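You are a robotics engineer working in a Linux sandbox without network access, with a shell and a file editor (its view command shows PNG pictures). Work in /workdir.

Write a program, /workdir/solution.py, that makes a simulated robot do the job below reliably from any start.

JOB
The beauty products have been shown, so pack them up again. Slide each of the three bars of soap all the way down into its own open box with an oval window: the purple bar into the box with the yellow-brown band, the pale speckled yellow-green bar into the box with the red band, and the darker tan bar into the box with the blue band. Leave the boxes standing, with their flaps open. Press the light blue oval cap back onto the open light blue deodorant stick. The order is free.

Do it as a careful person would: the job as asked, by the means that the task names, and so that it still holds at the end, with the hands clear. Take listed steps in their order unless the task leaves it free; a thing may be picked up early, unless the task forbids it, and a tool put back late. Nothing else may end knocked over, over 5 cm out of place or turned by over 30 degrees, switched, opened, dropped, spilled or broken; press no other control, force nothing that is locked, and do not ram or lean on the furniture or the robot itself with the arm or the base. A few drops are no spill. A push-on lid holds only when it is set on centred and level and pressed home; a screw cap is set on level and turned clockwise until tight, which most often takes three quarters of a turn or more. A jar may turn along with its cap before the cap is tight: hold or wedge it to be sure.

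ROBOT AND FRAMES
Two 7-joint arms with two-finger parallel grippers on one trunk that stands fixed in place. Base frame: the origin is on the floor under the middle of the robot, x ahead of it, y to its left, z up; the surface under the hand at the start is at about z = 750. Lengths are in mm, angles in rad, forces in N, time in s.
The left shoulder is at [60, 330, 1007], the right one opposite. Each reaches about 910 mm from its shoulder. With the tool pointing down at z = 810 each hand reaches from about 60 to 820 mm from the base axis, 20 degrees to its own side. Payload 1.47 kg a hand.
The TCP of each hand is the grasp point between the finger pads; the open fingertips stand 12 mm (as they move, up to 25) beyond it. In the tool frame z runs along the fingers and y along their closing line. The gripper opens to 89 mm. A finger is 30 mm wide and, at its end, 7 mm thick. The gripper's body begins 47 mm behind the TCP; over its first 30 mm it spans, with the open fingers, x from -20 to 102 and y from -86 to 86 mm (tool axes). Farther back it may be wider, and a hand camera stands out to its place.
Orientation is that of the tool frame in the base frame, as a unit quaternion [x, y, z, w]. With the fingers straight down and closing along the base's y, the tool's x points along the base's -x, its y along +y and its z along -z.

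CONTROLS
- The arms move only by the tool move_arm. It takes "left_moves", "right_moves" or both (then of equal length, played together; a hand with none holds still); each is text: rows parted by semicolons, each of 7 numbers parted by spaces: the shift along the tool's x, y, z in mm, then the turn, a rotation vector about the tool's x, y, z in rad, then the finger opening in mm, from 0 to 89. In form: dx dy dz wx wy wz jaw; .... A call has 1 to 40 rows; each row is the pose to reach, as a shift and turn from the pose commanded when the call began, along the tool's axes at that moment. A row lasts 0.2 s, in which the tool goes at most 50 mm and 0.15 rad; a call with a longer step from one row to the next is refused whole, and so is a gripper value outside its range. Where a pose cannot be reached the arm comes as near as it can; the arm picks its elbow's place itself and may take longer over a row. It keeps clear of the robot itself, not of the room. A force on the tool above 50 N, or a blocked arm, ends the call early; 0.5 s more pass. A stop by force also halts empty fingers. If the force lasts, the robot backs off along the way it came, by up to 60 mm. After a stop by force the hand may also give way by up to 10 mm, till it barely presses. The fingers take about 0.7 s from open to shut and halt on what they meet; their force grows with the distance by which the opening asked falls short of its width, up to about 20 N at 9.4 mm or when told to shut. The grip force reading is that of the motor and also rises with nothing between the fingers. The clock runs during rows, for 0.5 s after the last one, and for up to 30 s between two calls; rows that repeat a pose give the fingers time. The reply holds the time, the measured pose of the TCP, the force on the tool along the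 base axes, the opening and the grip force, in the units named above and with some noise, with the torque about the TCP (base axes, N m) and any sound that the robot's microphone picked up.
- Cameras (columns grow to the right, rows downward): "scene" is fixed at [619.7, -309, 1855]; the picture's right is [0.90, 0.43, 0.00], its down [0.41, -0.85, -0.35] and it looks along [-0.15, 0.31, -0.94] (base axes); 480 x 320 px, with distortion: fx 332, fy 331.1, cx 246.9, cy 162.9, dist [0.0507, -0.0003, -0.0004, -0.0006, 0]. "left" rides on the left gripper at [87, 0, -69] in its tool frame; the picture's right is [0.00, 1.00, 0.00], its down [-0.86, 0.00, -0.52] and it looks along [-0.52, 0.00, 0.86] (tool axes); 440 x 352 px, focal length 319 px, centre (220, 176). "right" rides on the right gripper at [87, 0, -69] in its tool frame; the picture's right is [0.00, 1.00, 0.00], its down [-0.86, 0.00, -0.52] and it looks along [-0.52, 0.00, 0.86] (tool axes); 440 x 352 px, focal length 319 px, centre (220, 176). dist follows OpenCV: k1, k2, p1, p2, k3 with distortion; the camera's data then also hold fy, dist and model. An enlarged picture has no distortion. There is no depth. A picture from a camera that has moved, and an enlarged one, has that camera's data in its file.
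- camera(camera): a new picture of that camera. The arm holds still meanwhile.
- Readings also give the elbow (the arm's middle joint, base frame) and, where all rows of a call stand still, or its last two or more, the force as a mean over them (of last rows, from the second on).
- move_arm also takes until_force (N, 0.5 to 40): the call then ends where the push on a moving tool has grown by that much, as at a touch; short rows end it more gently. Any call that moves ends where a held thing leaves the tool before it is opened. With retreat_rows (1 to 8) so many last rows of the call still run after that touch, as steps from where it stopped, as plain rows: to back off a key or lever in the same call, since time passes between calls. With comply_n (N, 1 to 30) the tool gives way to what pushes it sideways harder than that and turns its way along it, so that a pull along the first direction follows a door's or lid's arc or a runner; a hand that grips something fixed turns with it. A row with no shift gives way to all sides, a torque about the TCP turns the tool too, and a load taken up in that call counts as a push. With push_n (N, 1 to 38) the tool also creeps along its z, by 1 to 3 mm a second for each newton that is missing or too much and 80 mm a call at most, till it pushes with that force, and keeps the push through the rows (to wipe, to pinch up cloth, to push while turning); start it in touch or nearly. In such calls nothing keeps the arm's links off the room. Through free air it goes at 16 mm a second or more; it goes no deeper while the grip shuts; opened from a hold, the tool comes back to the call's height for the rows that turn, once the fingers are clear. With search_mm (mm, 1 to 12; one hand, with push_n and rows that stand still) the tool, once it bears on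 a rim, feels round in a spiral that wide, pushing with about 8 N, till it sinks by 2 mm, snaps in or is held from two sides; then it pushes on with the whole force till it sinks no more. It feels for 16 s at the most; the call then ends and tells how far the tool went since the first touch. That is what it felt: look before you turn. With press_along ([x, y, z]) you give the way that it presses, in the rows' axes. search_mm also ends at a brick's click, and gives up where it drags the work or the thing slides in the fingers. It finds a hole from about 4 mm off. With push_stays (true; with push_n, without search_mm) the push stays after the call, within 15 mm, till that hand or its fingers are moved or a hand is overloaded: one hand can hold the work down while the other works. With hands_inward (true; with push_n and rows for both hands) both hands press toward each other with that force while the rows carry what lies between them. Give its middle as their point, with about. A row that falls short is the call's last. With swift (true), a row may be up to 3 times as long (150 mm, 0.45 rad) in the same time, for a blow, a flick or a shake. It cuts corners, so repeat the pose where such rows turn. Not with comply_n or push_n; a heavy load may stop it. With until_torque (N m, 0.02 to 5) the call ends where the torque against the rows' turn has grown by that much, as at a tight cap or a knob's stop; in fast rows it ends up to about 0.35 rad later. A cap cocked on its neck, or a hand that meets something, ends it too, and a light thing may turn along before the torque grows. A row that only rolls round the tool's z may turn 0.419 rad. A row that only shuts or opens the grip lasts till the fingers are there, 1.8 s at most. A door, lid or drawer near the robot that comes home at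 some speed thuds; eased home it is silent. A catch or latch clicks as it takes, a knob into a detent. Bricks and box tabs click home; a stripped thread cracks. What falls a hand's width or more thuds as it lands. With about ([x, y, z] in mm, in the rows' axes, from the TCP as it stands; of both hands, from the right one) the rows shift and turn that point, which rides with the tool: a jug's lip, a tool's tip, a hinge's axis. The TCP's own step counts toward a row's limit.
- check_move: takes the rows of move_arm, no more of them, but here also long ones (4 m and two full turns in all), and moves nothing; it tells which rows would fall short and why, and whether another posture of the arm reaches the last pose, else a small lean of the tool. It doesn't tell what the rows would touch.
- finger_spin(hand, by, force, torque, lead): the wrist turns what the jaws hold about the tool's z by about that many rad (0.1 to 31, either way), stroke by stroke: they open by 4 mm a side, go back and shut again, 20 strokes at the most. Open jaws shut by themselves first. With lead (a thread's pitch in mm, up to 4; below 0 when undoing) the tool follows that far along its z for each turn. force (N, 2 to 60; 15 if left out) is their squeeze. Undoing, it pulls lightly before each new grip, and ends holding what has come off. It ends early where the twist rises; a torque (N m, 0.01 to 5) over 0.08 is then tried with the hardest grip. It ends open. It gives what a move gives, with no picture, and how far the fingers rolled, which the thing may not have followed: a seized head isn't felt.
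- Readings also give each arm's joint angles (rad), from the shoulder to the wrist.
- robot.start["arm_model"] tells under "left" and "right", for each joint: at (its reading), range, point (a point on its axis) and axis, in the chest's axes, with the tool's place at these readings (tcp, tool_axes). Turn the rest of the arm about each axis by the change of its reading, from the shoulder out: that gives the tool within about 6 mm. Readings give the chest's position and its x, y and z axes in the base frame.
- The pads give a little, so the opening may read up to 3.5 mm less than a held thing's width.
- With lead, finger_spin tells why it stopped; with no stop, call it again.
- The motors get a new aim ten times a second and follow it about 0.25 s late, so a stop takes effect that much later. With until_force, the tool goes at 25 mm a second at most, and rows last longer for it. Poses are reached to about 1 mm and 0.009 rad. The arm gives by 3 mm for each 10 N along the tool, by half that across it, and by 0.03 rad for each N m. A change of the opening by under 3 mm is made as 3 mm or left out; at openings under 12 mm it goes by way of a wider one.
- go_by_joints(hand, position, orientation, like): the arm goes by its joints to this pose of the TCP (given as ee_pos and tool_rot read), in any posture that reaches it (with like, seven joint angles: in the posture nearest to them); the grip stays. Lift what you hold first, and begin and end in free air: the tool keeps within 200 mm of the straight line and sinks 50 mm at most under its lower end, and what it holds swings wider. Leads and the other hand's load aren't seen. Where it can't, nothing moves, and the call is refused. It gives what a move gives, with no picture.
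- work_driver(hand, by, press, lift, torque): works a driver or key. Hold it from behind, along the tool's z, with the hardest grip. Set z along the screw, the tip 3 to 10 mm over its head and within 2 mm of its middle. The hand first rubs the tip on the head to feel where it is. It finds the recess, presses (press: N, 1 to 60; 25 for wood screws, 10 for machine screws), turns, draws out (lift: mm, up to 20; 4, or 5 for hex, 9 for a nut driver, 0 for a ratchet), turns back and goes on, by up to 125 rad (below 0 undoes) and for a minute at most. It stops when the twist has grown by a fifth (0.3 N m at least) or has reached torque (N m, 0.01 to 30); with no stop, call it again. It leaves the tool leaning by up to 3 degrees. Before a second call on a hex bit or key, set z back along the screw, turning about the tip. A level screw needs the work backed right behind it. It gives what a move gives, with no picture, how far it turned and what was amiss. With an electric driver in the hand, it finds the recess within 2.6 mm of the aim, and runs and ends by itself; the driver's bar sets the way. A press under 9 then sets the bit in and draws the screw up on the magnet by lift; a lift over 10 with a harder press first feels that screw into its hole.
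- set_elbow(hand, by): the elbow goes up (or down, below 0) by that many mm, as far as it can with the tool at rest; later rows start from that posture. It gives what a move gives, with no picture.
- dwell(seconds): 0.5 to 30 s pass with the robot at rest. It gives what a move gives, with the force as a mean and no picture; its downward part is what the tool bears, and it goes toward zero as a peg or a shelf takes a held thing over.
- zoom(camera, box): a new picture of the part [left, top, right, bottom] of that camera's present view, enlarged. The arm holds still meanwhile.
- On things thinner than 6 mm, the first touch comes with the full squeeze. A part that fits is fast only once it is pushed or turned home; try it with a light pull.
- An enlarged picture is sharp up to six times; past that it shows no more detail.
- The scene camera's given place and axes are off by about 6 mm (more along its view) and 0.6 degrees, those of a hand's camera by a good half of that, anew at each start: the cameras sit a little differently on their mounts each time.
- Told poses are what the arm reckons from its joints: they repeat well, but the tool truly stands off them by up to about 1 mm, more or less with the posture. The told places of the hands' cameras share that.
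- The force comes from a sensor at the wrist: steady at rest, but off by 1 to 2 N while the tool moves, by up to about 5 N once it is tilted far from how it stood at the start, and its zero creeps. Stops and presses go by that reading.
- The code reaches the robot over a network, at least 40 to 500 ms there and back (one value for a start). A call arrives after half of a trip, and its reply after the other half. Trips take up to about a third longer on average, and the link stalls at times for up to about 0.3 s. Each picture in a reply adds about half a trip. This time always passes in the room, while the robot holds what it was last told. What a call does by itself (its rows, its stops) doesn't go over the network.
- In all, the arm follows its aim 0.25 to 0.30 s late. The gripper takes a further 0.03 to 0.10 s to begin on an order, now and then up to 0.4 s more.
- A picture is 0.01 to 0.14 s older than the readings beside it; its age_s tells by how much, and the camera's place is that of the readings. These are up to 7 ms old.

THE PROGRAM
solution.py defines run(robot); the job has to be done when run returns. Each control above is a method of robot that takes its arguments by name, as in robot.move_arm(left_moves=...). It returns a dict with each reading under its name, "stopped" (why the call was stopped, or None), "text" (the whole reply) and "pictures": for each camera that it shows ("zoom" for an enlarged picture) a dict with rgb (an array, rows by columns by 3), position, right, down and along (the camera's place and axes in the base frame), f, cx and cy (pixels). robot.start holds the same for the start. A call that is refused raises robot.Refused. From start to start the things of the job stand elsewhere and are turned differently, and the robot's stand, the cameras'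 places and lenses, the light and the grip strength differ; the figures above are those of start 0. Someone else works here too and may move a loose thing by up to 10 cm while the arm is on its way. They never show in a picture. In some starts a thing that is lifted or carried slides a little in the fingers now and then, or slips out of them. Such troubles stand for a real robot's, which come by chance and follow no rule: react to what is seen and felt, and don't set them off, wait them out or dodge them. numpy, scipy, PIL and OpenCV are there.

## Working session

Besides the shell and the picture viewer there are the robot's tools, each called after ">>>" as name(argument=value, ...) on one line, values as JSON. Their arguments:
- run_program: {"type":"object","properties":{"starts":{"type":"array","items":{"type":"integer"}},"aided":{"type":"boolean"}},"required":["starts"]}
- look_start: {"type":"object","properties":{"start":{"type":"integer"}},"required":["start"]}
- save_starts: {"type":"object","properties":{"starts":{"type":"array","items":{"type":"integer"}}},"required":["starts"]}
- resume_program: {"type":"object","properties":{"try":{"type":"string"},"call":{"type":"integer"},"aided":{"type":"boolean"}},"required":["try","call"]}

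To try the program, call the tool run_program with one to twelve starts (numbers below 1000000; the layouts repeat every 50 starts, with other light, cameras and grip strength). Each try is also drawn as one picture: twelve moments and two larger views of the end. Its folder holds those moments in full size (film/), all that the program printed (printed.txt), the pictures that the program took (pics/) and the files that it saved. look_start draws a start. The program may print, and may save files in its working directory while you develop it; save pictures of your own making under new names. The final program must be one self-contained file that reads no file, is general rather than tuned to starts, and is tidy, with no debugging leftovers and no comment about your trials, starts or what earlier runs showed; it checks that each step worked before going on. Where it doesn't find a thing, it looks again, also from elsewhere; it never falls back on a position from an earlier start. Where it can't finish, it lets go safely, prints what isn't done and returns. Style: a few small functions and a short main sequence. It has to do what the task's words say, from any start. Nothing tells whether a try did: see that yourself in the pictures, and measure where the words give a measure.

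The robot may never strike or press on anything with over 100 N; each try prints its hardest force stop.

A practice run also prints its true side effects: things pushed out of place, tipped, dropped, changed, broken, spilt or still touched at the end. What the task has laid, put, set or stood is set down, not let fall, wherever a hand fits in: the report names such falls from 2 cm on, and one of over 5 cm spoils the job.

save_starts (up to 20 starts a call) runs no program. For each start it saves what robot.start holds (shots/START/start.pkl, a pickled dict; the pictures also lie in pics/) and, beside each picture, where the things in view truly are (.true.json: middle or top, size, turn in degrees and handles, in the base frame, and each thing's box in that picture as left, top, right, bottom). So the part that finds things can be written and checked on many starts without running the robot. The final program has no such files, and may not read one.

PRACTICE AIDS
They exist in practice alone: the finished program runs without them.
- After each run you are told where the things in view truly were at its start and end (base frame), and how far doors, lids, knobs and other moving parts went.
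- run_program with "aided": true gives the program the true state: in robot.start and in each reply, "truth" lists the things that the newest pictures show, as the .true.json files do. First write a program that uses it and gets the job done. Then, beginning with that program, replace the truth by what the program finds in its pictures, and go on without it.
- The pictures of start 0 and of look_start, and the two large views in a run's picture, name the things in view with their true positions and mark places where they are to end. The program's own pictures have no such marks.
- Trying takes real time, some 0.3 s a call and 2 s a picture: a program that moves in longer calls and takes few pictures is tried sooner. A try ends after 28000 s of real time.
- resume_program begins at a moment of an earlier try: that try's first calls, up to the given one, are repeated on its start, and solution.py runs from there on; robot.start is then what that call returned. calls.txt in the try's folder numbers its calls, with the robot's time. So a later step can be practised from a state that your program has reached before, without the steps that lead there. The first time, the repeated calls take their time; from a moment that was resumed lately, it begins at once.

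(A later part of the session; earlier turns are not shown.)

```bash
cd /workdir && cat src/10_head.py src/20_shapes.py src/30_vision.py
```

```text
"""Put three bars of soap into their boxes and press the cap onto the deodorant stick.

Things are found by fitting their outlines to the pictures of the hand cameras.
Poses are 4 x 4 matrices; a thing's origin is the middle of its foot. Units: mm, rad.
"""
from collections import Counter, namedtuple
from copy import copy
from dataclasses import dataclass
from functools import cache, cached_property, partial
from itertools import product

import cv2
import numpy as np
from scipy import ndimage
from scipy.optimize import least_squares, linear_sum_assignment
from scipy.spatial import ConvexHull, Delaunay, cKDTree
from scipy.spatial.transform import Rotation

TABLE = 750.0
UP = np.array([0.0, 0.0, 1.0])


class Trouble(Exception):
    """A step did not work; the message says which."""


def DEBUG(*args):
    pass


# ---------------------------------------------------------------- geometry

def wrap(angle):
    return (angle + np.pi) % (2 * np.pi) - np.pi


def level(angle):
    return np.array([np.cos(angle), np.sin(angle), 0.0])


def frame(shift=(0, 0, 0), turn=(0, 0, 0)):
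    pose = np.eye(4)
    pose[:3, :3], pose[:3, 3] = Rotation.from_rotvec(turn).as_matrix(), shift
    return pose


def standing(x, y, yaw, z=TABLE):
    return frame((x, y, z), UP * yaw)


def raised(pose, by):
    return frame(UP * by) @ pose


def turned(pose, turn, about):
    """That pose, turned about a point; turn and point are in its own axes."""
    return pose @ frame(about, turn) @ frame(-np.asarray(about))


def apply(pose, points):
    return points @ pose[:3, :3].T + pose[:3, 3]


def offset(start, end):
    """Shift and rotation vector that lead from one pose to another, in the axes of the first."""
    step = np.linalg.inv(start) @ end
    return np.r_[step[:3, 3], Rotation.from_matrix(step[:3, :3]).as_rotvec()]


def differ(a, b, shift, turn):
    return np.abs(offset(a, b) / np.repeat((shift, turn), 3)).max() > 1


def yaw_of(pose):
    return np.arctan2(pose[1, 0], pose[0, 0])


def upright(pose):
    return standing(*pose[:2, 3], yaw_of(pose))


def settled(pose):
    """That pose put squarely on the table, unless it clearly leans or lies on something."""
    return pose if differ(upright(pose), pose, 18, 0.1) else upright(pose)


def apart(a, b):
    return np.linalg.norm(a[:2, 3] - b[:2, 3])


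def block(xs, ys, zs):
    return np.stack(np.meshgrid(xs, ys, zs, indexing="ij"), axis=-1).reshape(-1, 3).astype(float)


def filling(corners, step):
    """Points that fill the block round the corners."""
    spans = zip(corners.min(axis=0), corners.max(axis=0))
    return block(*[np.linspace(low, high, int((high - low) / step) + 2) for low, high in spans])


# ---------------------------------------------------------------- the things

@dataclass(eq=False)
class Shape:
    kind: str
    size: tuple    # length, thickness and height as it stands
    layers: list   # convex parts as corner points; a layer hides those after it
    righted: "Shape" = None   # if it has toppled: the shape a quarter turn nearer to standing,
    insides: tuple = ()       # and the poses that this may have within it

    @property
    def top(self):
        """The middle of its bright upper face; that of a box is its flap."""
        return np.array([0, 30.0, 72.0]) if self.kind == "box" else UP * self.size[2]

    @property
    def parts(self):
        return [part for layer in self.layers for part in layer]

    @cached_property
    def points(self):
        return np.vstack([filling(part, 6) for part in self.parts])


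def ovals(*sections):
    """A stack of rounded ovals, each given as length, thickness and height."""
    ring = np.array([level(a)[:2] for a in np.arange(48) * np.pi / 24])
    ring /= np.linalg.norm(ring, 3, axis=1, keepdims=True)
    return np.vstack([np.c_[ring * (length / 2, thick / 2), np.full(48, z)] for length, thick, z in sections])


def soap_shape(length, thick=25.0, height=56.3, radius=2.5):
    ball = np.delete(block(*[(-1, 0, 1)] * 3), 13, axis=0)
    ball *= radius / np.linalg.norm(ball, axis=1, keepdims=True)
    core = block(*[(radius - side / 2, side / 2 - radius) for side in (length, thick, height)])
    corners = np.vstack([corner + ball[(ball * corner >= 0).all(axis=1)] for corner in core])
    return Shape("soap", (length, thick, height), [[corners + UP * height / 2]])


def box_shape(length, thick=31.3, height=67.3):
    """An open box; its flap stands out on the +y side and ends in a tab that points up."""
    ends, sides = np.array([-length / 2, length / 2]), (-thick / 2, thick / 2)
    fold = block(ends, [thick / 2 + 30.4], [height + 10.4])
    flap = np.vstack([block(ends, [thick / 2], [height]), fold])
    tab = np.vstack([fold, fold + (0, -2.3, 6.8)]) * (1 - 5 / length, 1, 1)
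    rim, body = block(ends, sides, [height]), block(ends, sides, (0, height))
    return Shape("box", (length, thick, height), [[flap, tab], [rim], [body]])


def toppled(shape, axis):
    """The shape as it lies after turning about that axis, whose length counts quarter turns."""
    turn = frame(turn=np.multiply(axis, np.pi / 2))
    corners = apply(turn, shape.parts[0])
    low, high = corners.min(axis=0), corners.max(axis=0)
    foot = np.r_[(low + high)[:2] / 2, low[2]]
    one_way = shape.kind == "cap" and not shape.righted
    insides = [frame(turn=UP * yaw) @ frame(-foot) @ turn for yaw in ((0,) if one_way else (0, np.pi))]
    return Shape(shape.kind, tuple(high - low), [[corners - foot]], shape, tuple(insides))


@cache
def rests(shape):
    """The outlines with which a soap or the cap may come to rest."""
    return [shape, toppled(shape, (1, 0, 0)), toppled(shape, (0, 1, 0))]


CAP = Shape("cap", (57.2, 29.0, 33.6), [[ovals((57.2, 29, 0), (57.2, 29, 31.4), (55.9, 27.7, 32.9), (52.9, 24.6, 33.6))]])
UPTURNED = toppled(rests(CAP)[1], (1, 0, 0))
STICK = Shape("stick", (56.6, 28.4, 105.0), [[ovals((56.6, 28.4, 0), (56.6, 28.4, 79.7)),
                                             ovals((50.5, 25.3, 79.7), (50.5, 25.3, 97.5), (45.7, 22.8, 101.3), (25, 10, 105))]])
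CAPPED = Shape("stick", (57.2, 29.0, 112.6), [[np.vstack([ovals((56.6, 28.4, 0)), CAP.parts[0] + UP * 79])]])

# Each thing's shape, and how much redder than the cloth it looks.
THINGS = {
    "yellow-brown box": (box_shape(88.7), 0.15), "red box": (box_shape(86.2), 0.48), "blue box": (box_shape(88.7), -0.17),
    "stick": (STICK, 0.0),
    "purple soap": (soap_shape(81.0), 0.26), "speckled soap": (soap_shape(78.7), -0.04), "tan soap": (soap_shape(81.0), 0.02),
    "cap": (CAP, 0.0),
}
JOBS = {"purple soap": "yellow-brown box", "speckled soap": "red box", "tan soap": "blue box", "cap": "stick"}
SEAT = {"soap": 2.0, "cap": 79.0}      # how high the foot of each is when it is home
MOUTH = {"soap": 66.5, "cap": 104.5}   # and when it first meets the box or the stick


@dataclass(eq=False)
class Thing:
    name: str
    shape: Shape
    pose: np.ndarray

    @property
    def parts(self):
        return [apply(self.pose, part) for part in self.shape.parts]


# ---------------------------------------------------------------- outlines in pictures

class View:
    """A picture from an arm's camera, whose axes are x right, y down and z along the view."""

    def __init__(self, arm, told, rgb=np.zeros((352, 440, 1)), focal=319.0, centre=(220, 176)):
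        self.arm, self.told, self.rgb, self.focal, self.centre = arm, told, np.float32(rgb), focal, np.array(centre) - 0.5
        self.open = np.pad(np.ones(np.subtract(rgb.shape[:2], 6), np.uint8), 3)

    @property
    def pose(self):
        return self.told @ self.arm.camera_error

    def project(self, points):
        local = (points - self.pose[:3, 3]) @ self.pose[:3, :3]
        return self.focal * local[..., :2] / np.maximum(local[..., 2:], 1.0) + self.centre

    def scale(self, point):
        """Pixels for each mm at that point."""
        return self.focal / max((point - self.pose[:3, 3]) @ self.pose[:3, 2], 1.0)

    def shows(self, pixels):
        return sample(self.open, pixels) > 0

    def without(self, hidden):
        """This view without what the given convex parts hide."""
        view = copy(self)
        view.open = self.open.copy()
        for part in hidden:
            if ((part - view.pose[:3, 3]) @ view.pose[:3, 2]).min() > 10:
                hull = cv2.convexHull(view.project(part).round().astype(np.int32))
                cv2.fillConvexPoly(view.open, hull, 0)
                cv2.polylines(view.open, [hull], True, 0, 9)
        return view

    @cached_property
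    def edges(self):
        """How steeply the brightness changes to the right and downward, relative to itself."""
        grey = cv2.GaussianBlur(np.log(self.rgb.mean(axis=2) + 30), (0, 0), 1.2)
        return np.dstack([cv2.Sobel(grey, cv2.CV_32F, *way, scale=1 / 8) for way in ((1, 0), (0, 1))])

    @cached_property
    def cloth(self):
        """Where the picture shows the dark, colourless table cloth."""
        rgb = cv2.GaussianBlur(self.rgb, (0, 0), 1.5)
        light = rgb.max(axis=2)
        dark = light < np.percentile(light, 30)
        tint = rgb / (light[..., None] + 10)
        tint -= np.median(tint[dark], axis=0)
        return np.uint8((light < 2 * np.median(light[dark]) + 30) & (np.ptp(tint, axis=2) < 0.15))


def sample(image, pixels):
    grid = np.float32(pixels).reshape(-1, pixels.shape[-2], 2)
    values = cv2.remap(image, grid, None, cv2.INTER_LINEAR, borderMode=cv2.BORDER_REPLICATE)
    return values.reshape(pixels.shape[:-1] + image.shape[2:])


def outline(shape, pose, view, spacing=2.0):
    """Points on the visible outline of a shape, the outline's normals in the picture, and the share seen."""
    points, normals, walls = [], [], []
    spacing *= view.scale(pose[:3, 3])
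    for layer in shape.layers:
        traced = []
        for part in layer:
            part = apply(pose, part)
            part = part[cv2.convexHull(np.float32(view.project(part)), returnPoints=False).ravel()]
            ring = np.vstack([part, part[0]])
            pixels = view.project(ring)
            step = np.diff(pixels, axis=0)
            length = np.hypot(*step.T) + 1e-9
            normal = step[:, ::-1] * (1, -1) / length[:, None]
            along = np.interp(np.arange(0, length.sum(), spacing), np.r_[0, length.cumsum()], np.arange(len(ring)))
            i, t = along.astype(int) % len(part), (along % 1)[:, None]
            traced.append((ring[i] * (1 - t) + ring[i + 1] * t, normal[i]))
            walls.append((normal, (normal * pixels[1:]).sum(axis=1)))
        for spots, normal in traced:
            beside = view.project(spots) + normal
            free = np.all([(beside @ way.T > bound).any(axis=1) for way, bound in walls], axis=0)
            points.append(spots[free])
            normals.append(normal[free])
    points, normals = np.vstack(points), np.vstack(normals)
    seen = view.shows(view.project(points))
    return points[seen], normals[seen], seen.mean()


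def nearest_edges(view, pixels, normals, reach):
    """How far along each normal the best edge lies, in pixels, and how clear it is, from 0 to 1."""
    steps = np.arange(-np.ceil(reach) - 1.5, np.ceil(reach) + 1.6, 0.5)
    spots = pixels[:, None] + steps[:, None] * normals[:, None]
    colours = sum(sample(view.rgb, spots + k * normals[:, None, ::-1] * (1, -1)) for k in (-1, 0, 1)) / 3
    slope = np.sqrt(((colours[:, 4:] - colours[:, :-4]) ** 2).mean(axis=2))
    contrast = slope / (colours[:, 2:-2].mean(axis=2) + 30)
    peak = (slope[:, 1:-1] >= slope[:, :-2]) & (slope[:, 1:-1] >= slope[:, 2:])
    darker = colours[:, 5:-1].sum(axis=2) < colours[:, 1:-5].sum(axis=2)
    merit = peak * np.sqrt(contrast[:, 1:-1]) * np.exp(-0.5 * (steps[3:-3] / reach) ** 2) * np.where(darker, 1, 0.6)
    row, best = np.arange(len(pixels)), merit.argmax(axis=1) + 1
    left, middle, right = (slope[row, best + k] for k in (-1, 0, 1))
    shift = steps[best + 2] + 0.25 * np.clip((left - right) / (left - 2 * middle + right - 1e-6), -1, 1)
    return shift, peak.any(axis=1) * np.clip(contrast[row, best] / 0.2 - 0.3, 0, 1)


# How far a pose may give in a fit: three shifts and three turns.
FREE = (20, 20, 20, 0.1, 0.1, 0.5)
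LOOSELY_ON_TABLE = (50, 50, 1.5, 0.004, 0.004, 1.0)
ON_TABLE = (50, 50, 0.1, 0.001, 0.001, 1.0)
NEARLY_FIXED = (1, 1, 0.1, 0.001, 0.001, 0.01)
WIDE, NARROW = (6, 4, 3, 2, 1.5, 1, 1), (2, 1.5, 1.5, 1, 1)   # how far each round of a fit looks for edges
Fit = namedtuple("Fit", "support pose")


def fit(shape, start, view, slack=ON_TABLE, reaches=WIDE, pivot=None):
    """Pull a pose onto the edges in a view. The support is the share of its outline that ends on edges."""
    pivot = raised(frame(start[:3, 3]), shape.size[2]) if pivot is None else pivot
    prior, state, pose = 1 / np.square(slack), np.zeros(6), start
    for reach in reaches:
        points, normals, _ = outline(shape, pose, view)
        if len(points) < 12:
            return Fit(0.0, start)
        scale = view.scale(pose[:3, 3])
        shift, clear = nearest_edges(view, view.project(points), normals, max(reach * scale, 1.5))
        local = apply(np.linalg.inv(view.pose), points)
        push = np.c_[normals, -(normals * local[:, :2]).sum(axis=1) / local[:, 2]] * view.focal / local[:, 2:]
        push = push @ view.pose[:3, :3].T @ pivot[:3, :3]
        slopes = np.c_[push, np.cross(apply(np.linalg.inv(pivot), points) - state[:3], push)]
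        weight = clear / (1 + (shift / max(0.5 * reach * scale, 0.7)) ** 2) / max(scale, 1) ** 2
        state += np.linalg.solve(np.diag(prior) + slopes.T @ (slopes * weight[:, None]),
                                 slopes.T @ (weight * shift) - prior * state)
        pose = pivot @ frame(state[:3], state[3:]) @ np.linalg.inv(pivot) @ start
    miss = np.abs(shift) / max(0.8 * scale, 0.9)
    return Fit(np.mean(np.sqrt(clear) * (miss < 1) * (1.02 - 0.2 * miss)), pose)


def best(fits):
    return max(fits, key=lambda found: found.support, default=Fit(0.0, None))


def support(fits):
    return np.mean([found.support for found in fits])


def refit(shape, start, view, slack):
    """The best of several fits that begin round a pose."""
    found = fit(shape, start, view, slack)
    nudges = [] if found.support > 0.9 else [8 * level(a * np.pi / 2) for a in range(4)]
    return best([found] + [fit(shape, start @ frame(nudge), view, slack) for nudge in nudges])


# ---------------------------------------------------------------- searching the table

GRID = block(np.arange(120, 1080, 4), np.arange(-780, 780, 4), [TABLE]).reshape(240, -1, 3)


def edge_merit(shape, pose, view, shifts):
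    """How much of the outline lies on edges, for each shift of the pose."""
    points, normals, seen = outline(shape, pose, view, 6.0)
    if seen < 0.3:
        return np.zeros(len(shifts))
    slope = (sample(view.edges, view.project(points + shifts[:, None])) * normals).sum(axis=2)
    return np.minimum(np.abs(slope) / 0.15, 1).mean(axis=1) * min(seen + 0.3, 1)


def candidates(shape, view, count=4):
    """The best fits of a standing shape anywhere in a view: its top is a bright patch beside a darker one."""
    spots = GRID + UP * shape.top[2]
    pixels = view.project(spots)
    light = sample(view.rgb.max(axis=2), pixels)
    patch = ndimage.minimum_filter(light, 3) > 1.4 * ndimage.minimum_filter(light, 11) + 30
    spots = spots[patch & view.shows(pixels)]
    cells, found, picks = spots[:, 0] // 120 * 100 + spots[:, 1] // 120, [], []
    yaws = np.arange(0, 2 * np.pi if shape.kind == "box" else np.pi, np.pi / 15)
    for near in (spots[cells == cell] for cell in np.unique(cells)):
        middle = near.mean(axis=0)
        poses = [frame(middle, UP * yaw) @ frame(-shape.top) for yaw in yaws]
        merits = np.array([edge_merit(shape, pose, view, near - middle) for pose in poses])
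        found += [(merit.max(), shift, poses[merit.argmax()]) for merit, shift in zip(merits.T, near - middle)]
    for _, shift, pose in sorted(found, key=lambda item: -item[0])[:500]:
        if len(picks) < count and all(apart(frame(shift) @ pose, other) > 15 for other in picks):
            picks.append(frame(shift) @ pose)
    return [fit(shape, pose, view, LOOSELY_ON_TABLE) for pose in picks]


def clutter(views):
    """Points that fill whatever stands on the cloth: the room that no view sees through."""
    def votes(points):
        pixels = [view.project(points) for view in views]
        return np.sum([[view.shows(at) & (sample(view.cloth, at) == wanted) for wanted in (0, 1)]
                       for view, at in zip(views, pixels)], axis=0)

    solid, clear = votes(GRID)
    labels = ndimage.label(ndimage.binary_opening(clear > solid, iterations=4))[0]
    cloth = np.argwhere(labels == np.bincount(labels[labels > 0]).argmax())
    table = cv2.fillConvexPoly(np.zeros(labels.shape, np.uint8), cv2.convexHull(cloth[:, ::-1].copy()), 1)
    feet, points = ndimage.binary_opening((table > 0) & (2 * solid > clear), iterations=1), []
    for z in range(4, 125, 8):
        solid, clear = votes(GRID + UP * z)
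        points.append(GRID[feet & (solid > 3 * clear)] + UP * z)
    return np.vstack(points)


def hollow(pose, view):
    """Whether the top of the cap shows as a bright rim round a darker inside."""
    length, thick, height = CAP.size
    rim, inside = (sample(view.rgb, view.project(apply(pose, ovals((length - by, thick - by, height))))) for by in (2.4, 10))
    return np.median(np.log((rim + 1) / (inside + 1))) > 0.15


def redness(shape, pose, view):
    """How much redder than the cloth some points of a soap are, or those of a box's end walls and band."""
    eye, points = apply(np.linalg.inv(pose), view.pose[:3, 3]), filling(shape.parts[-1], 6) * 0.8 + UP * 5
    if shape.kind == "box":
        length, thick, height = shape.size
        end = block([np.sign(eye[0]) * length / 2], np.arange(-12, 13, 3), np.arange(8, 60, 3))
        band = block(np.arange(-40, 41, 2), [-thick / 2], height - np.array([4, 8]))
        points = np.vstack([end[:len(end) * int(abs(eye[0]) > length / 2 + 20)], band[:len(band) * int(eye[1] < -40)]])
    if not len(points):
        return []
    pixels = view.project(apply(pose, points))
    rgb = sample(view.rgb, pixels)
    rgb = rgb[view.shows(pixels) & (rgb.max(axis=1) < 245)]
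    return list(np.log((rgb + 1) / np.mean(view.rgb[view.cloth > 0] + 1, axis=0)) @ (1, -1.2, 0.2))
```

```bash
cd /workdir && cat src/40_arm.py src/50_scene.py
```

```text
# ---------------------------------------------------------------- an arm

OPEN = 89.0
MOUNT = frame((87, 0, -69), (0, -0.545, 0)) @ frame(turn=UP * np.pi / 2)   # the camera in the tool frame
PICTURE = np.array([440, 352])
PARKED = (0.7, 400, 0.2)   # bearing, distance and lean


def tool_pose(position, heading, lean):
    """Fingers down, then leant toward the heading, which is the side that the camera is on."""
    return frame(position, UP * heading) @ frame(turn=(0, -lean, 0)) @ frame(turn=(np.pi, 0, 0))


def heading_of(tool):
    return np.arctan2(tool[..., 0, 1], -tool[..., 1, 1])


def fingertip(jaw):
    """How far the fingers reach beyond the TCP: they swing on links of 55 mm."""
    return np.sqrt(55 ** 2 - (jaw / 2 - 9) ** 2) - 30


def fingers(jaw):
    """The two fingers as convex parts in the tool frame."""
    end = fingertip(jaw)
    finger = np.vstack([block((-15, 15), (0, 7), [end]), block((-15, 15), (0, 12), [end - 42])]) + (0, jaw / 2, 0)
    return [finger, finger * (1, -1, 1)]


@cache
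def hand(jaw):
    """Points that fill fingers, links, body, camera and wrist, in the tool frame."""
    blocks = [((-15, 15), (-jaw / 2 - 25, jaw / 2 + 25), (-47, -28)), ((-20, 20), (-jaw / 2 - 41, jaw / 2 + 41), (-77, -47)),
              ((-38, 38), (-55, 55), (-160, -65)), ((-62, -38), (-25, 25), (-122, -85)), ((38, 105), (-18, 18), (-105, -69)),
              ((-40, 40), (-40, 40), (-200, -160)), ((-121, -30), (-45, 45), (-280, -215))]
    return np.vstack([filling(finger, 7) for finger in fingers(jaw)] + [filling(block(*b), 15) for b in blocks])


class Arm:
    def __init__(self, robot, side, scene):
        self.robot, self.side, self.scene, self.sign = robot, side, scene, 1 if side == "left" else -1
        self.shoulder = np.array(robot.start["chest position"]) + (60, 330 * self.sign, 0)
        self.take_in(robot.start)
        self.aim, self.jaw, self.other = self.pose, OPEN, None
        self.camera_error, self.sightings, self.centred = np.eye(4), [], []
        self.load, self.bias = None, None   # the thing held, posed in the tool frame, and how far off pictures put it

    def take_in(self, reply):
        self.reply = reply
        self.pose = frame(self.read("ee_pos"), Rotation.from_quat(self.read("tool_rot")).as_rotvec())

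    def read(self, name):
        return self.reply[f"{self.side}_{name}"]

    def bearing(self, tool):
        return np.arctan2(tool[..., 1, 3] - self.shoulder[1], tool[..., 0, 3] - self.shoulder[0])

    def twist(self, tool):
        """About how far the last joint is turned in that pose."""
        return wrap(heading_of(tool) - self.bearing(tool))

    def strain(self, tools):
        """How awkward these tool poses are for the arm; infinite where it cannot take them."""
        along = tools[..., :3, 2]
        flange = tools[..., :3, 3] - 247 * along
        reach = flange - self.shoulder
        axial = (reach * along).sum(axis=-1)
        wrist = np.hypot(axial, np.linalg.norm(reach - axial[..., None] * along, axis=-1) - 76)
        twist, lean = np.abs(self.twist(tools)), np.arccos(np.clip(-along[..., 2], -1, 1))
        gaps = [np.linalg.norm(flange[..., :2] - self.shoulder[:2] * (1, side), axis=-1) for side in (1, -1)]
        free = (flange[..., 0] > 160) & (gaps[0] > 200) & (gaps[1] > 290)
        fine = free & (wrist < 645) & (twist < 2.4) & (lean < 1.42) & (np.abs(tools[..., 2, 1]) < 0.35)
        cost = 0.05 * twist ** 2 * (1 + 3 * lean) + (np.maximum(wrist - 590, 0) / 70) ** 2 + np.maximum(280 - gaps[0], 0) / 150
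        return np.where(fine, cost, np.inf)

    def outpost(self, bearing, distance, lean):
        """A pose high over the table; the bearing counts outward."""
        x, y, _ = self.shoulder + distance * level(bearing * self.sign)
        return tool_pose((x, y, 1220), bearing * self.sign, lean)

    def above(self, tool, points=None):
        """That pose, raised till hand and load, or the given points of the tool, clear what stands on the table."""
        points = apply(tool, np.vstack([hand(self.jaw), *(self.load.parts if self.load else [])]) if points is None else points)
        return raised(tool, max((self.scene.roof(points) - points[:, 2]).max(), 0))

    def between(self, start, goal, count):
        """Evenly spaced poses up to the goal; the hand turns the way that keeps the wrist off its limit."""
        swing = self.twist(goal) - self.twist(start) + wrap(self.bearing(goal) - self.bearing(start))
        tilt = offset(frame(turn=UP * swing) @ start, goal)[3:]
        for t in np.arange(1, count + 1) / count:
            pose = frame(turn=UP * swing * t) @ start @ frame(turn=tilt * t)
            pose[:3, 3] = start[:3, 3] * (1 - t) + goal[:3, 3] * t
            yield pose

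    def follow(self, reply, goal):
        """Take in the reply to a move; tells whether the tool got to the goal."""
        self.take_in(reply)
        arrived = not reply["stopped"] and not differ(goal, self.pose, 8, 0.1)
        self.aim = goal if arrived else self.pose
        if self.load and abs(self.read("gripper_width") + 1 - self.jaw) > 5:
            name, self.load, self.jaw = self.load.name, None, 0
            raise Trouble(f"the {name} has slipped out of the fingers")
        return arrived

    def play(self, poses, **options):
        jaw = 0 if self.load else self.jaw
        rows = ";".join(" ".join(f"{v:.4f}" for v in (*offset(self.aim, pose), jaw)) for pose in poses)
        return self.follow(self.robot.move_arm(**{f"{self.side}_moves": rows}, **options), poses[-1])

    def move(self, *goals, stride=40.0, **options):
        """Go straight through the goals; tells whether the tool got to the last one."""
        poses = []
        for start, goal in zip([self.aim, *goals], goals):
            step = offset(start, goal)
            count = int(max(np.linalg.norm(step[:3]) / stride, np.linalg.norm(step[3:]) / min(stride / 45, 0.12)) + 0.99)
            poses += [start @ frame(step[:3] * t, step[3:] * t) for t in np.arange(1, count + 1) / max(count, 1)]
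        return all(self.play(poses[i:i + 40], **options) for i in range(0, len(poses), 40))

    def creep(self, *goals, **options):
        """A move that makes up for how far the tool now stands off its aim."""
        return self.move(*[self.aim @ np.linalg.inv(self.pose) @ goal for goal in goals], **options)

    def hop(self, goal):
        """Go by the joints, into a posture with the elbow up; where that is refused, go straight."""
        like = [-self.sign * self.bearing(goal), 0.3, 0, 1.5, 0, 1, self.sign * self.twist(goal)]
        try:
            self.follow(self.robot.go_by_joints(
                hand=self.side, position=goal[:3, 3].tolist(), like=[float(q) for q in like],
                orientation=Rotation.from_matrix(goal[:3, :3]).as_quat().tolist()), goal)
        except self.robot.Refused as e:
            DEBUG("refused", goal[:3, 3], str(e)[:150])
            self.move(goal)
        if self.reply["stopped"]:
            raise Trouble(f"the {self.side} arm was stopped on its way")

    def detour(self, start, end):
        """The pose to pass on the way, so that the load goes round the things rather than over them."""
        below, shifts = cKDTree(self.scene.obstacles().data[:, :2]), range(-120, 121, 60)
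        vias = np.array([frame(shift) @ pose for pose in list(self.between(start, end, 4))[:3] for shift in block(shifts, shifts, [0])])
        middles = (vias @ self.load.pose)[:, :2, 3]
        risk = 30 * self.strain(vias) + 500 * ~self.scene.amid(middles)
        for pose in (start, end):
            legs = np.linspace((pose @ self.load.pose)[:2, 3], middles, 15)
            risk += np.linalg.norm(legs[0] - middles, axis=1) * np.interp(below.query(legs)[0], (20, 55), (1.15, 0.15)).mean(axis=0)
        return [vias[risk.argmin()]] if risk.min() < 500 else []

    def go(self, goal):
        """Go up, across and down to the goal; a long way across is done in hops that keep close to the line."""
        start, end = self.above(self.aim), self.above(goal)
        if differ(start, end, 130, 0.45) and self.move(start):
            for stop in (self.detour(start, end) if self.load else []) + [end]:
                way, turn = np.linalg.norm((stop - self.aim)[:3, [3, 2]], axis=0)
                for pose in self.between(self.aim, stop, int(max(way / (160 if self.load else 300), turn / 0.5)) + 1):
                    self.hop(self.above(pose))
        if differ(self.above(self.aim), end, 200, 1.0) or not self.move(self.above(self.aim), end, goal):
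            raise Trouble(f"the {self.side} arm did not get where it was sent")

    def travel(self, goal):
        """Go to the goal, with the other arm out of the way."""
        self.other.park()
        self.go(goal)

    def park(self):
        self.go(self.outpost(*PARKED))

    def set_jaw(self, jaw):
        self.jaw, self.load = jaw, None
        self.play([self.aim])

    def cover(self, tool=None):
        """The parts that ride in front of the camera."""
        tool = self.pose if tool is None else tool
        return [apply(tool, part) for part in fingers(self.jaw) + (self.load.parts if self.load else [])]

    def look(self, points=None):
        """A picture from the hand's camera, enlarged round the given points."""
        if points is None:
            picture = self.robot.camera(camera=self.side)["pictures"][self.side]
        else:
            pixels = np.clip(View(self, self.pose @ MOUNT).project(points), 0, PICTURE)
            half = np.clip(((np.ptp(pixels, axis=0) / 2 + 25) / PICTURE).max(), 0.1, 0.5) * PICTURE
            middle = np.clip((pixels.min(axis=0) + pixels.max(axis=0)) / 2, half, PICTURE - half)
            box = [int(v) for v in np.r_[middle - half, middle + half].round()]
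            picture = self.robot.zoom(camera=self.side, box=box)["pictures"]["zoom"]
        axes = np.column_stack([picture[key] for key in ("right", "down", "along")])
        camera = frame(picture["position"], Rotation.from_matrix(axes).as_rotvec())
        self.pose = camera @ np.linalg.inv(MOUNT)
        return View(self, camera, picture["rgb"], picture["f"], (picture["cx"], picture["cy"]))

    def calibrate(self):
        """Find how the camera sits on its mount: a thing must stand on the table, at one place in all its views,
        and one that is held must be midway between the fingers."""
        def misfits(error):
            fix = frame(error[:3], error[3:])
            rows = [error / (4, 4, 4, 0.006, 0.006, 0.006), [apply(MOUNT @ fix, point)[1] / 0.15 for point in self.centred]]
            for group in self.sightings:
                poses = np.array([told @ fix @ seen for told, seen in group])
                true = settled(poses.mean(axis=0)) @ frame(UP * 40)
                for pose, (told, _) in zip(poses @ frame(UP * 40), group):
                    rows += [(pose - true)[:3, 3] @ told[:3, :3] / (0.6, 0.6, 1.5), offset(true, pose)[3:] / 0.01]
            return np.concatenate(rows)

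        error = least_squares(misfits, np.zeros(6), loss="soft_l1", x_scale="jac").x
        self.camera_error = frame(error[:3], error[3:])
        DEBUG("calibrate", self.side, error * (1, 1, 1, 57, 57, 57))


# ---------------------------------------------------------------- finding the things

SWEEPS = [[(-0.8, 450, 0.45), (-0.45, 700, 0.6), (0.15, 700, 0.6), (0.1, 430, 0.35)],
          [(-0.4, 480, 0.1), (-0.7, 620, 0.6), (-0.15, 620, 0.75), (0.4, 560, 0.45)]]


def best_vantage(arm, thing, tools, liking):
    """Of some tool poses the one that shows the thing best."""
    merits = liking - 0.3 * arm.strain(np.array(tools))
    for i in np.flatnonzero(np.isfinite(merits)):
        view = View(arm, tools[i] @ MOUNT).without(arm.cover(tools[i]) + arm.scene.parts(thing))
        merits[i] += outline(thing.shape, thing.pose, view, 6.0)[2]
    if not np.isfinite(merits.max()):
        raise Trouble(f"the {thing.name} is out of the {arm.side} hand's reach")
    return tools[merits.argmax()]


def look_at(arm, thing):
    """A close view of the thing, without what hides it."""
    return arm.look(np.vstack(thing.parts)).without(arm.cover() + arm.scene.parts(thing))


def slant_views(arm, thing):
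    """Tool poses, above all tall things, from which the camera looks down on the thing at a slant."""
    middle = apply(thing.pose, UP * thing.shape.size[2] / 2)
    for turn, (lean, slant) in product(np.arange(-2, 2.1, 0.4), [(0.05, -0.5), (0.7, 0.45), (1.0, 0.7)]):
        heading = arm.bearing(thing.pose) + turn
        tool = tool_pose((0, 0, TALL + 30), heading, lean)
        eye = (tool @ MOUNT)[:3, 3]
        shift = middle - eye - level(heading) * (eye[2] - middle[2]) * np.tan(slant)
        yield frame(shift * (1, 1, 0)) @ tool


def lookalikes(shape, pose):
    """Poses that are easily mixed up: the flap of a box looks like its opening, one end of the cap like the other."""
    shifts = (0, 31) if shape.kind == "box" else (0,) if shape.righted is CAP else ()
    return [pose] + [pose @ frame((0, y, 0), UP * np.pi) for y in shifts]


def inspect(arms, thing, overviews):
    """Look closely at a thing from two sides; gives each view with the pose seen in it, or none if it isn't there."""
    choices = [(arm, np.array(list(slant_views(arm, thing)))) for arm in arms]
    arm, tools = max(choices, key=lambda choice: np.isfinite(choice[0].strain(choice[1])).sum())
    views, liking = [], np.zeros(len(tools))
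    for _ in range(2):
        try:
            arm.travel(best_vantage(arm, thing, tools, liking))
        except Trouble:
            return []
        views.append(look_at(arm, thing))
        poses = [thing.pose] + [found.pose for found in candidates(thing.shape, views[-1], 3) if found.support > 0.5]
        fits = max(([refit(thing.shape, other, view, FREE) for view in views]
                    for pose in poses for other in lookalikes(thing.shape, pose)), key=support)
        DEBUG("inspect", arm, thing, views[-1], fits[-1])
        if support(fits) < 0.6:
            return []
        thing.pose = settled(fits[-1].pose)
        overviews.append(arm.look().without(arm.cover()))
        liking = 0.5 * np.abs(np.sin(0.8 * wrap(heading_of(tools) - heading_of(arm.pose))))
    return [(view, found.pose) for view, found in zip(views, fits)]


def guesses(shapes, views, leaning):
    """Things of these shapes that may stand on the table, or lean on something; the best supported come first."""
    rated, looks = [], [(shape, shape, np.eye(4)) for shape in shapes]
    for shape, axis in product(shapes, [(0.3, 0, 0), (0, 0.3, 0)] if leaning else []):
        looks.append((shape, tilted := toppled(shape, axis), tilted.insides[0]))
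    for shape, look, inside in looks:
        fits = sorted((found for view in views for found in candidates(look, view)), key=lambda found: -found.support)
        for found in fits[:20]:
            near = [view for view in views if outline(look, found.pose, view)[2] > 0.7]
            slack = FREE if leaning else LOOSELY_ON_TABLE
            supports = sorted((fit(look, found.pose, view, slack).support for view in near), reverse=True)
            rated.append((np.mean((supports + [0.7, 0.0])[:2]), Thing(f"thing {len(rated)}", shape, upright(found.pose) @ inside)))
    return [thing for merit, thing in sorted(rated, key=lambda item: -item[0]) if merit > 0.52]


Match = namedtuple("Match", "misfit support thing arm sightings")


def likeness(thing, looks):
    """How badly a named thing matches these looks: in colour, in outline and in size, which shows as its distance."""
    views, arm = [view for view, _ in looks], looks[0][0].arm
    fits = [fit(thing.shape, pose, view, FREE) for view, pose in looks]
    tints = np.array([tint for view, found in zip(views, fits) for tint in redness(thing.shape, found.pose, view)] or [0.0])
    if thing.shape.kind == "box":
        tints = tints[np.abs(tints) >= np.median(np.abs(tints))]
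    rise = min(np.mean([apply(found.pose, thing.shape.parts[-1])[:, 2].min() for found in fits]) - TABLE, 20)
    DEBUG("tint", thing.name, round(np.median(tints), 2), round(rise, 1), round(support(fits), 2))
    errors = (np.median(tints) - THINGS[thing.name][1]) / 0.03, rise / (4 if arm.sightings else 10)
    sightings = [(view.told, np.linalg.inv(view.pose) @ found.pose) for view, found in zip(views, fits)]
    return Match(np.hypot(1, errors).sum() - support(fits) / 0.05, support(fits), thing, arm, sightings)


def find(arms, scene, names, views, overviews):
    """Find the named things, which are of one kind, and tell them apart."""
    shapes = {name: rests(THINGS[name][0]) if name in JOBS and scene.sweeps > 1 else [THINGS[name][0]] for name in names}
    found, tried, sure, enough = [], [], 0, 0.68 if shapes[names[0]][0].kind == "box" else 0.85
    for thing in guesses(shapes[names[0]], views, set(names) & set(JOBS) & scene.unfound):
        repeated = any(shape is thing.shape and apart(pose, thing.pose) < 25 for shape, pose in tried)
        if sure == len(names) or len(tried) == 10 or repeated or scene.taken(thing.pose):
            continue
        tried.append((thing.shape, thing.pose))
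        looks, rest = inspect(arms, thing, overviews), shapes[names[0]].index(thing.shape)
        matches = [likeness(Thing(name, shapes[name][rest], thing.pose), looks) for name in names if looks]
        if best(matches).support > enough and not scene.taken(thing.pose):
            scene.things[thing.name] = thing
            found.append(matches)
            sure += best(matches).support > 0.3 + 0.7 * enough
    scene.things = {name: thing for name, thing in scene.things.items() if name in THINGS}
    misfits = np.reshape([match.misfit for matches in found for match in matches], (-1, len(names)))
    chosen = [found[i][j] for i, j in zip(*linear_sum_assignment(misfits))]
    for arm in arms:
        arm.sightings += [match.sightings for match in chosen if match.arm is arm]
        arm.calibrate()
    for _, _, thing, arm, sightings in chosen:
        thing.pose = settled(np.mean([told @ arm.camera_error @ seen for told, seen in sightings], axis=0))
        scene.add(thing)
        DEBUG("found", thing)


def survey(arms, scene):
    """Sweep the table with both hand cameras, find all things of the kinds that are missed, and map the rest."""
    views, overviews = [], []
    scene.sweeps += 1
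    for arm in arms:
        arm.set_jaw(OPEN)
        for post in SWEEPS[(scene.sweeps - 1) % 2]:
            arm.travel(arm.outpost(*post))
            views.append(arm.look().without(arm.cover()))
    for kind in ("box", "stick", "soap", "cap"):
        names = [name for name in THINGS if THINGS[name][0].kind == kind and (name not in JOBS or name in scene.todo - scene.placed)]
        if scene.missing() & set(names):
            scene.things = {name: thing for name, thing in scene.things.items() if name not in names}
            find(arms, scene, names, views, overviews)
    scene.clutter = clutter([view.without(scene.parts()) for view in views + overviews])
    scene.unfound = scene.missing()


def locate(arm, thing, tool):
    """Measure a thing's pose anew from near that tool pose, and follow it if it has been moved; gives the view."""
    offsets, start = block((-150, -100, -50, 0, 50), (-60, 0, 60), [0]), thing.pose
    for _ in range(3):
        near = frame((thing.pose - start)[:3, 3]) @ tool
        tools = [arm.above(frame(apply(frame(turn=UP * heading_of(near)), shift)) @ near) for shift in offsets]
        liking = -np.linalg.norm(np.array(tools)[:, :3, 3] - arm.above(near)[:3, 3], axis=1) / 700
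        arm.travel(best_vantage(arm, thing, tools, liking))
        if arm.load:
            check_load(arm)
        view = look_at(arm, thing)
        found = refit(thing.shape, thing.pose, view, LOOSELY_ON_TABLE)
        DEBUG("locate", arm, thing, view, found)
        if found.support > 0.65:
            thing.pose = settled(fit(thing.shape, settled(found.pose), view, ON_TABLE, NARROW).pose)
            DEBUG("located", thing)
            return view
        found = best(candidates(thing.shape, arm.look().without(arm.cover() + arm.scene.parts(thing))))
        if found.support < 0.7:
            break
        thing.pose = upright(found.pose)
    del arm.scene.things[thing.name]
    raise Trouble(f"the {thing.name} is not where it was")


def still_there(arm, thing):
    """Check from where the hand is that a thing has not been moved, as far as it can be seen."""
    view = look_at(arm, thing)
    if outline(thing.shape, thing.pose, view)[2] < 0.1:
        return True
    found = fit(thing.shape, thing.pose, view, NEARLY_FIXED, NARROW)
    DEBUG("check", arm, thing, view, found)
    return found.support > 0.45


def see_load(arm, start):
    """Fit the load, from that pose on, with the freedom that it has between the fingers."""
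    shape, closing = arm.load.shape, np.abs(arm.load.pose[1, :3])
    view = arm.look(apply(arm.pose, np.vstack(arm.load.parts)))
    start = arm.pose @ start
    pads = start @ frame(apply(np.linalg.inv(arm.load.pose), UP * 12))
    slack = np.r_[5, 5, 5, 0.003 + 0.05 * (closing + UP * (shape.kind == "cap"))]
    held = fit(shape, start, view, slack, NARROW, pads)
    if held.support < 0.8:
        across = np.cross(closing, UP)
        slips = [frame(across * x - UP * z, closing * turn) for x, z, turn in block((-10, 0, 10), (0, 8), np.arange(-2, 3) / 4)]
        fits = [fit(shape, pads @ slip @ np.linalg.inv(pads) @ start, view, slack, WIDE, pads) for slip in slips]
        held = max([held] + fits, key=lambda found: found.support - 0.3 * abs(offset(start, found.pose)[3:]).max())
    DEBUG("held", arm, view, held, start)
    return Fit(held.support, np.linalg.inv(arm.pose) @ held.pose)


def learn_load(arm):
    """Look at a load that still stands on the table, to learn how far off the pictures put it."""
    held, arm.bias = see_load(arm, arm.load.pose), np.eye(4)
    if held.support > 0.7 and not differ(arm.load.pose, held.pose, 6, 0.08):
        seen = np.linalg.inv(MOUNT @ arm.camera_error) @ held.pose
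        arm.centred.append(apply(seen, UP * arm.load.shape.size[2] * 0.7))
        arm.calibrate()
        arm.bias = np.linalg.inv(arm.load.pose) @ MOUNT @ arm.camera_error @ seen


def check_load(arm):
    """See whether the load has slid in the fingers."""
    held = see_load(arm, arm.load.pose @ arm.bias)
    if held.support > 0.6 and differ(arm.load.pose @ arm.bias, held.pose, 1.2, 0.03):
        arm.load.pose = held.pose @ np.linalg.inv(arm.bias)
        DEBUG("slid", arm)
```

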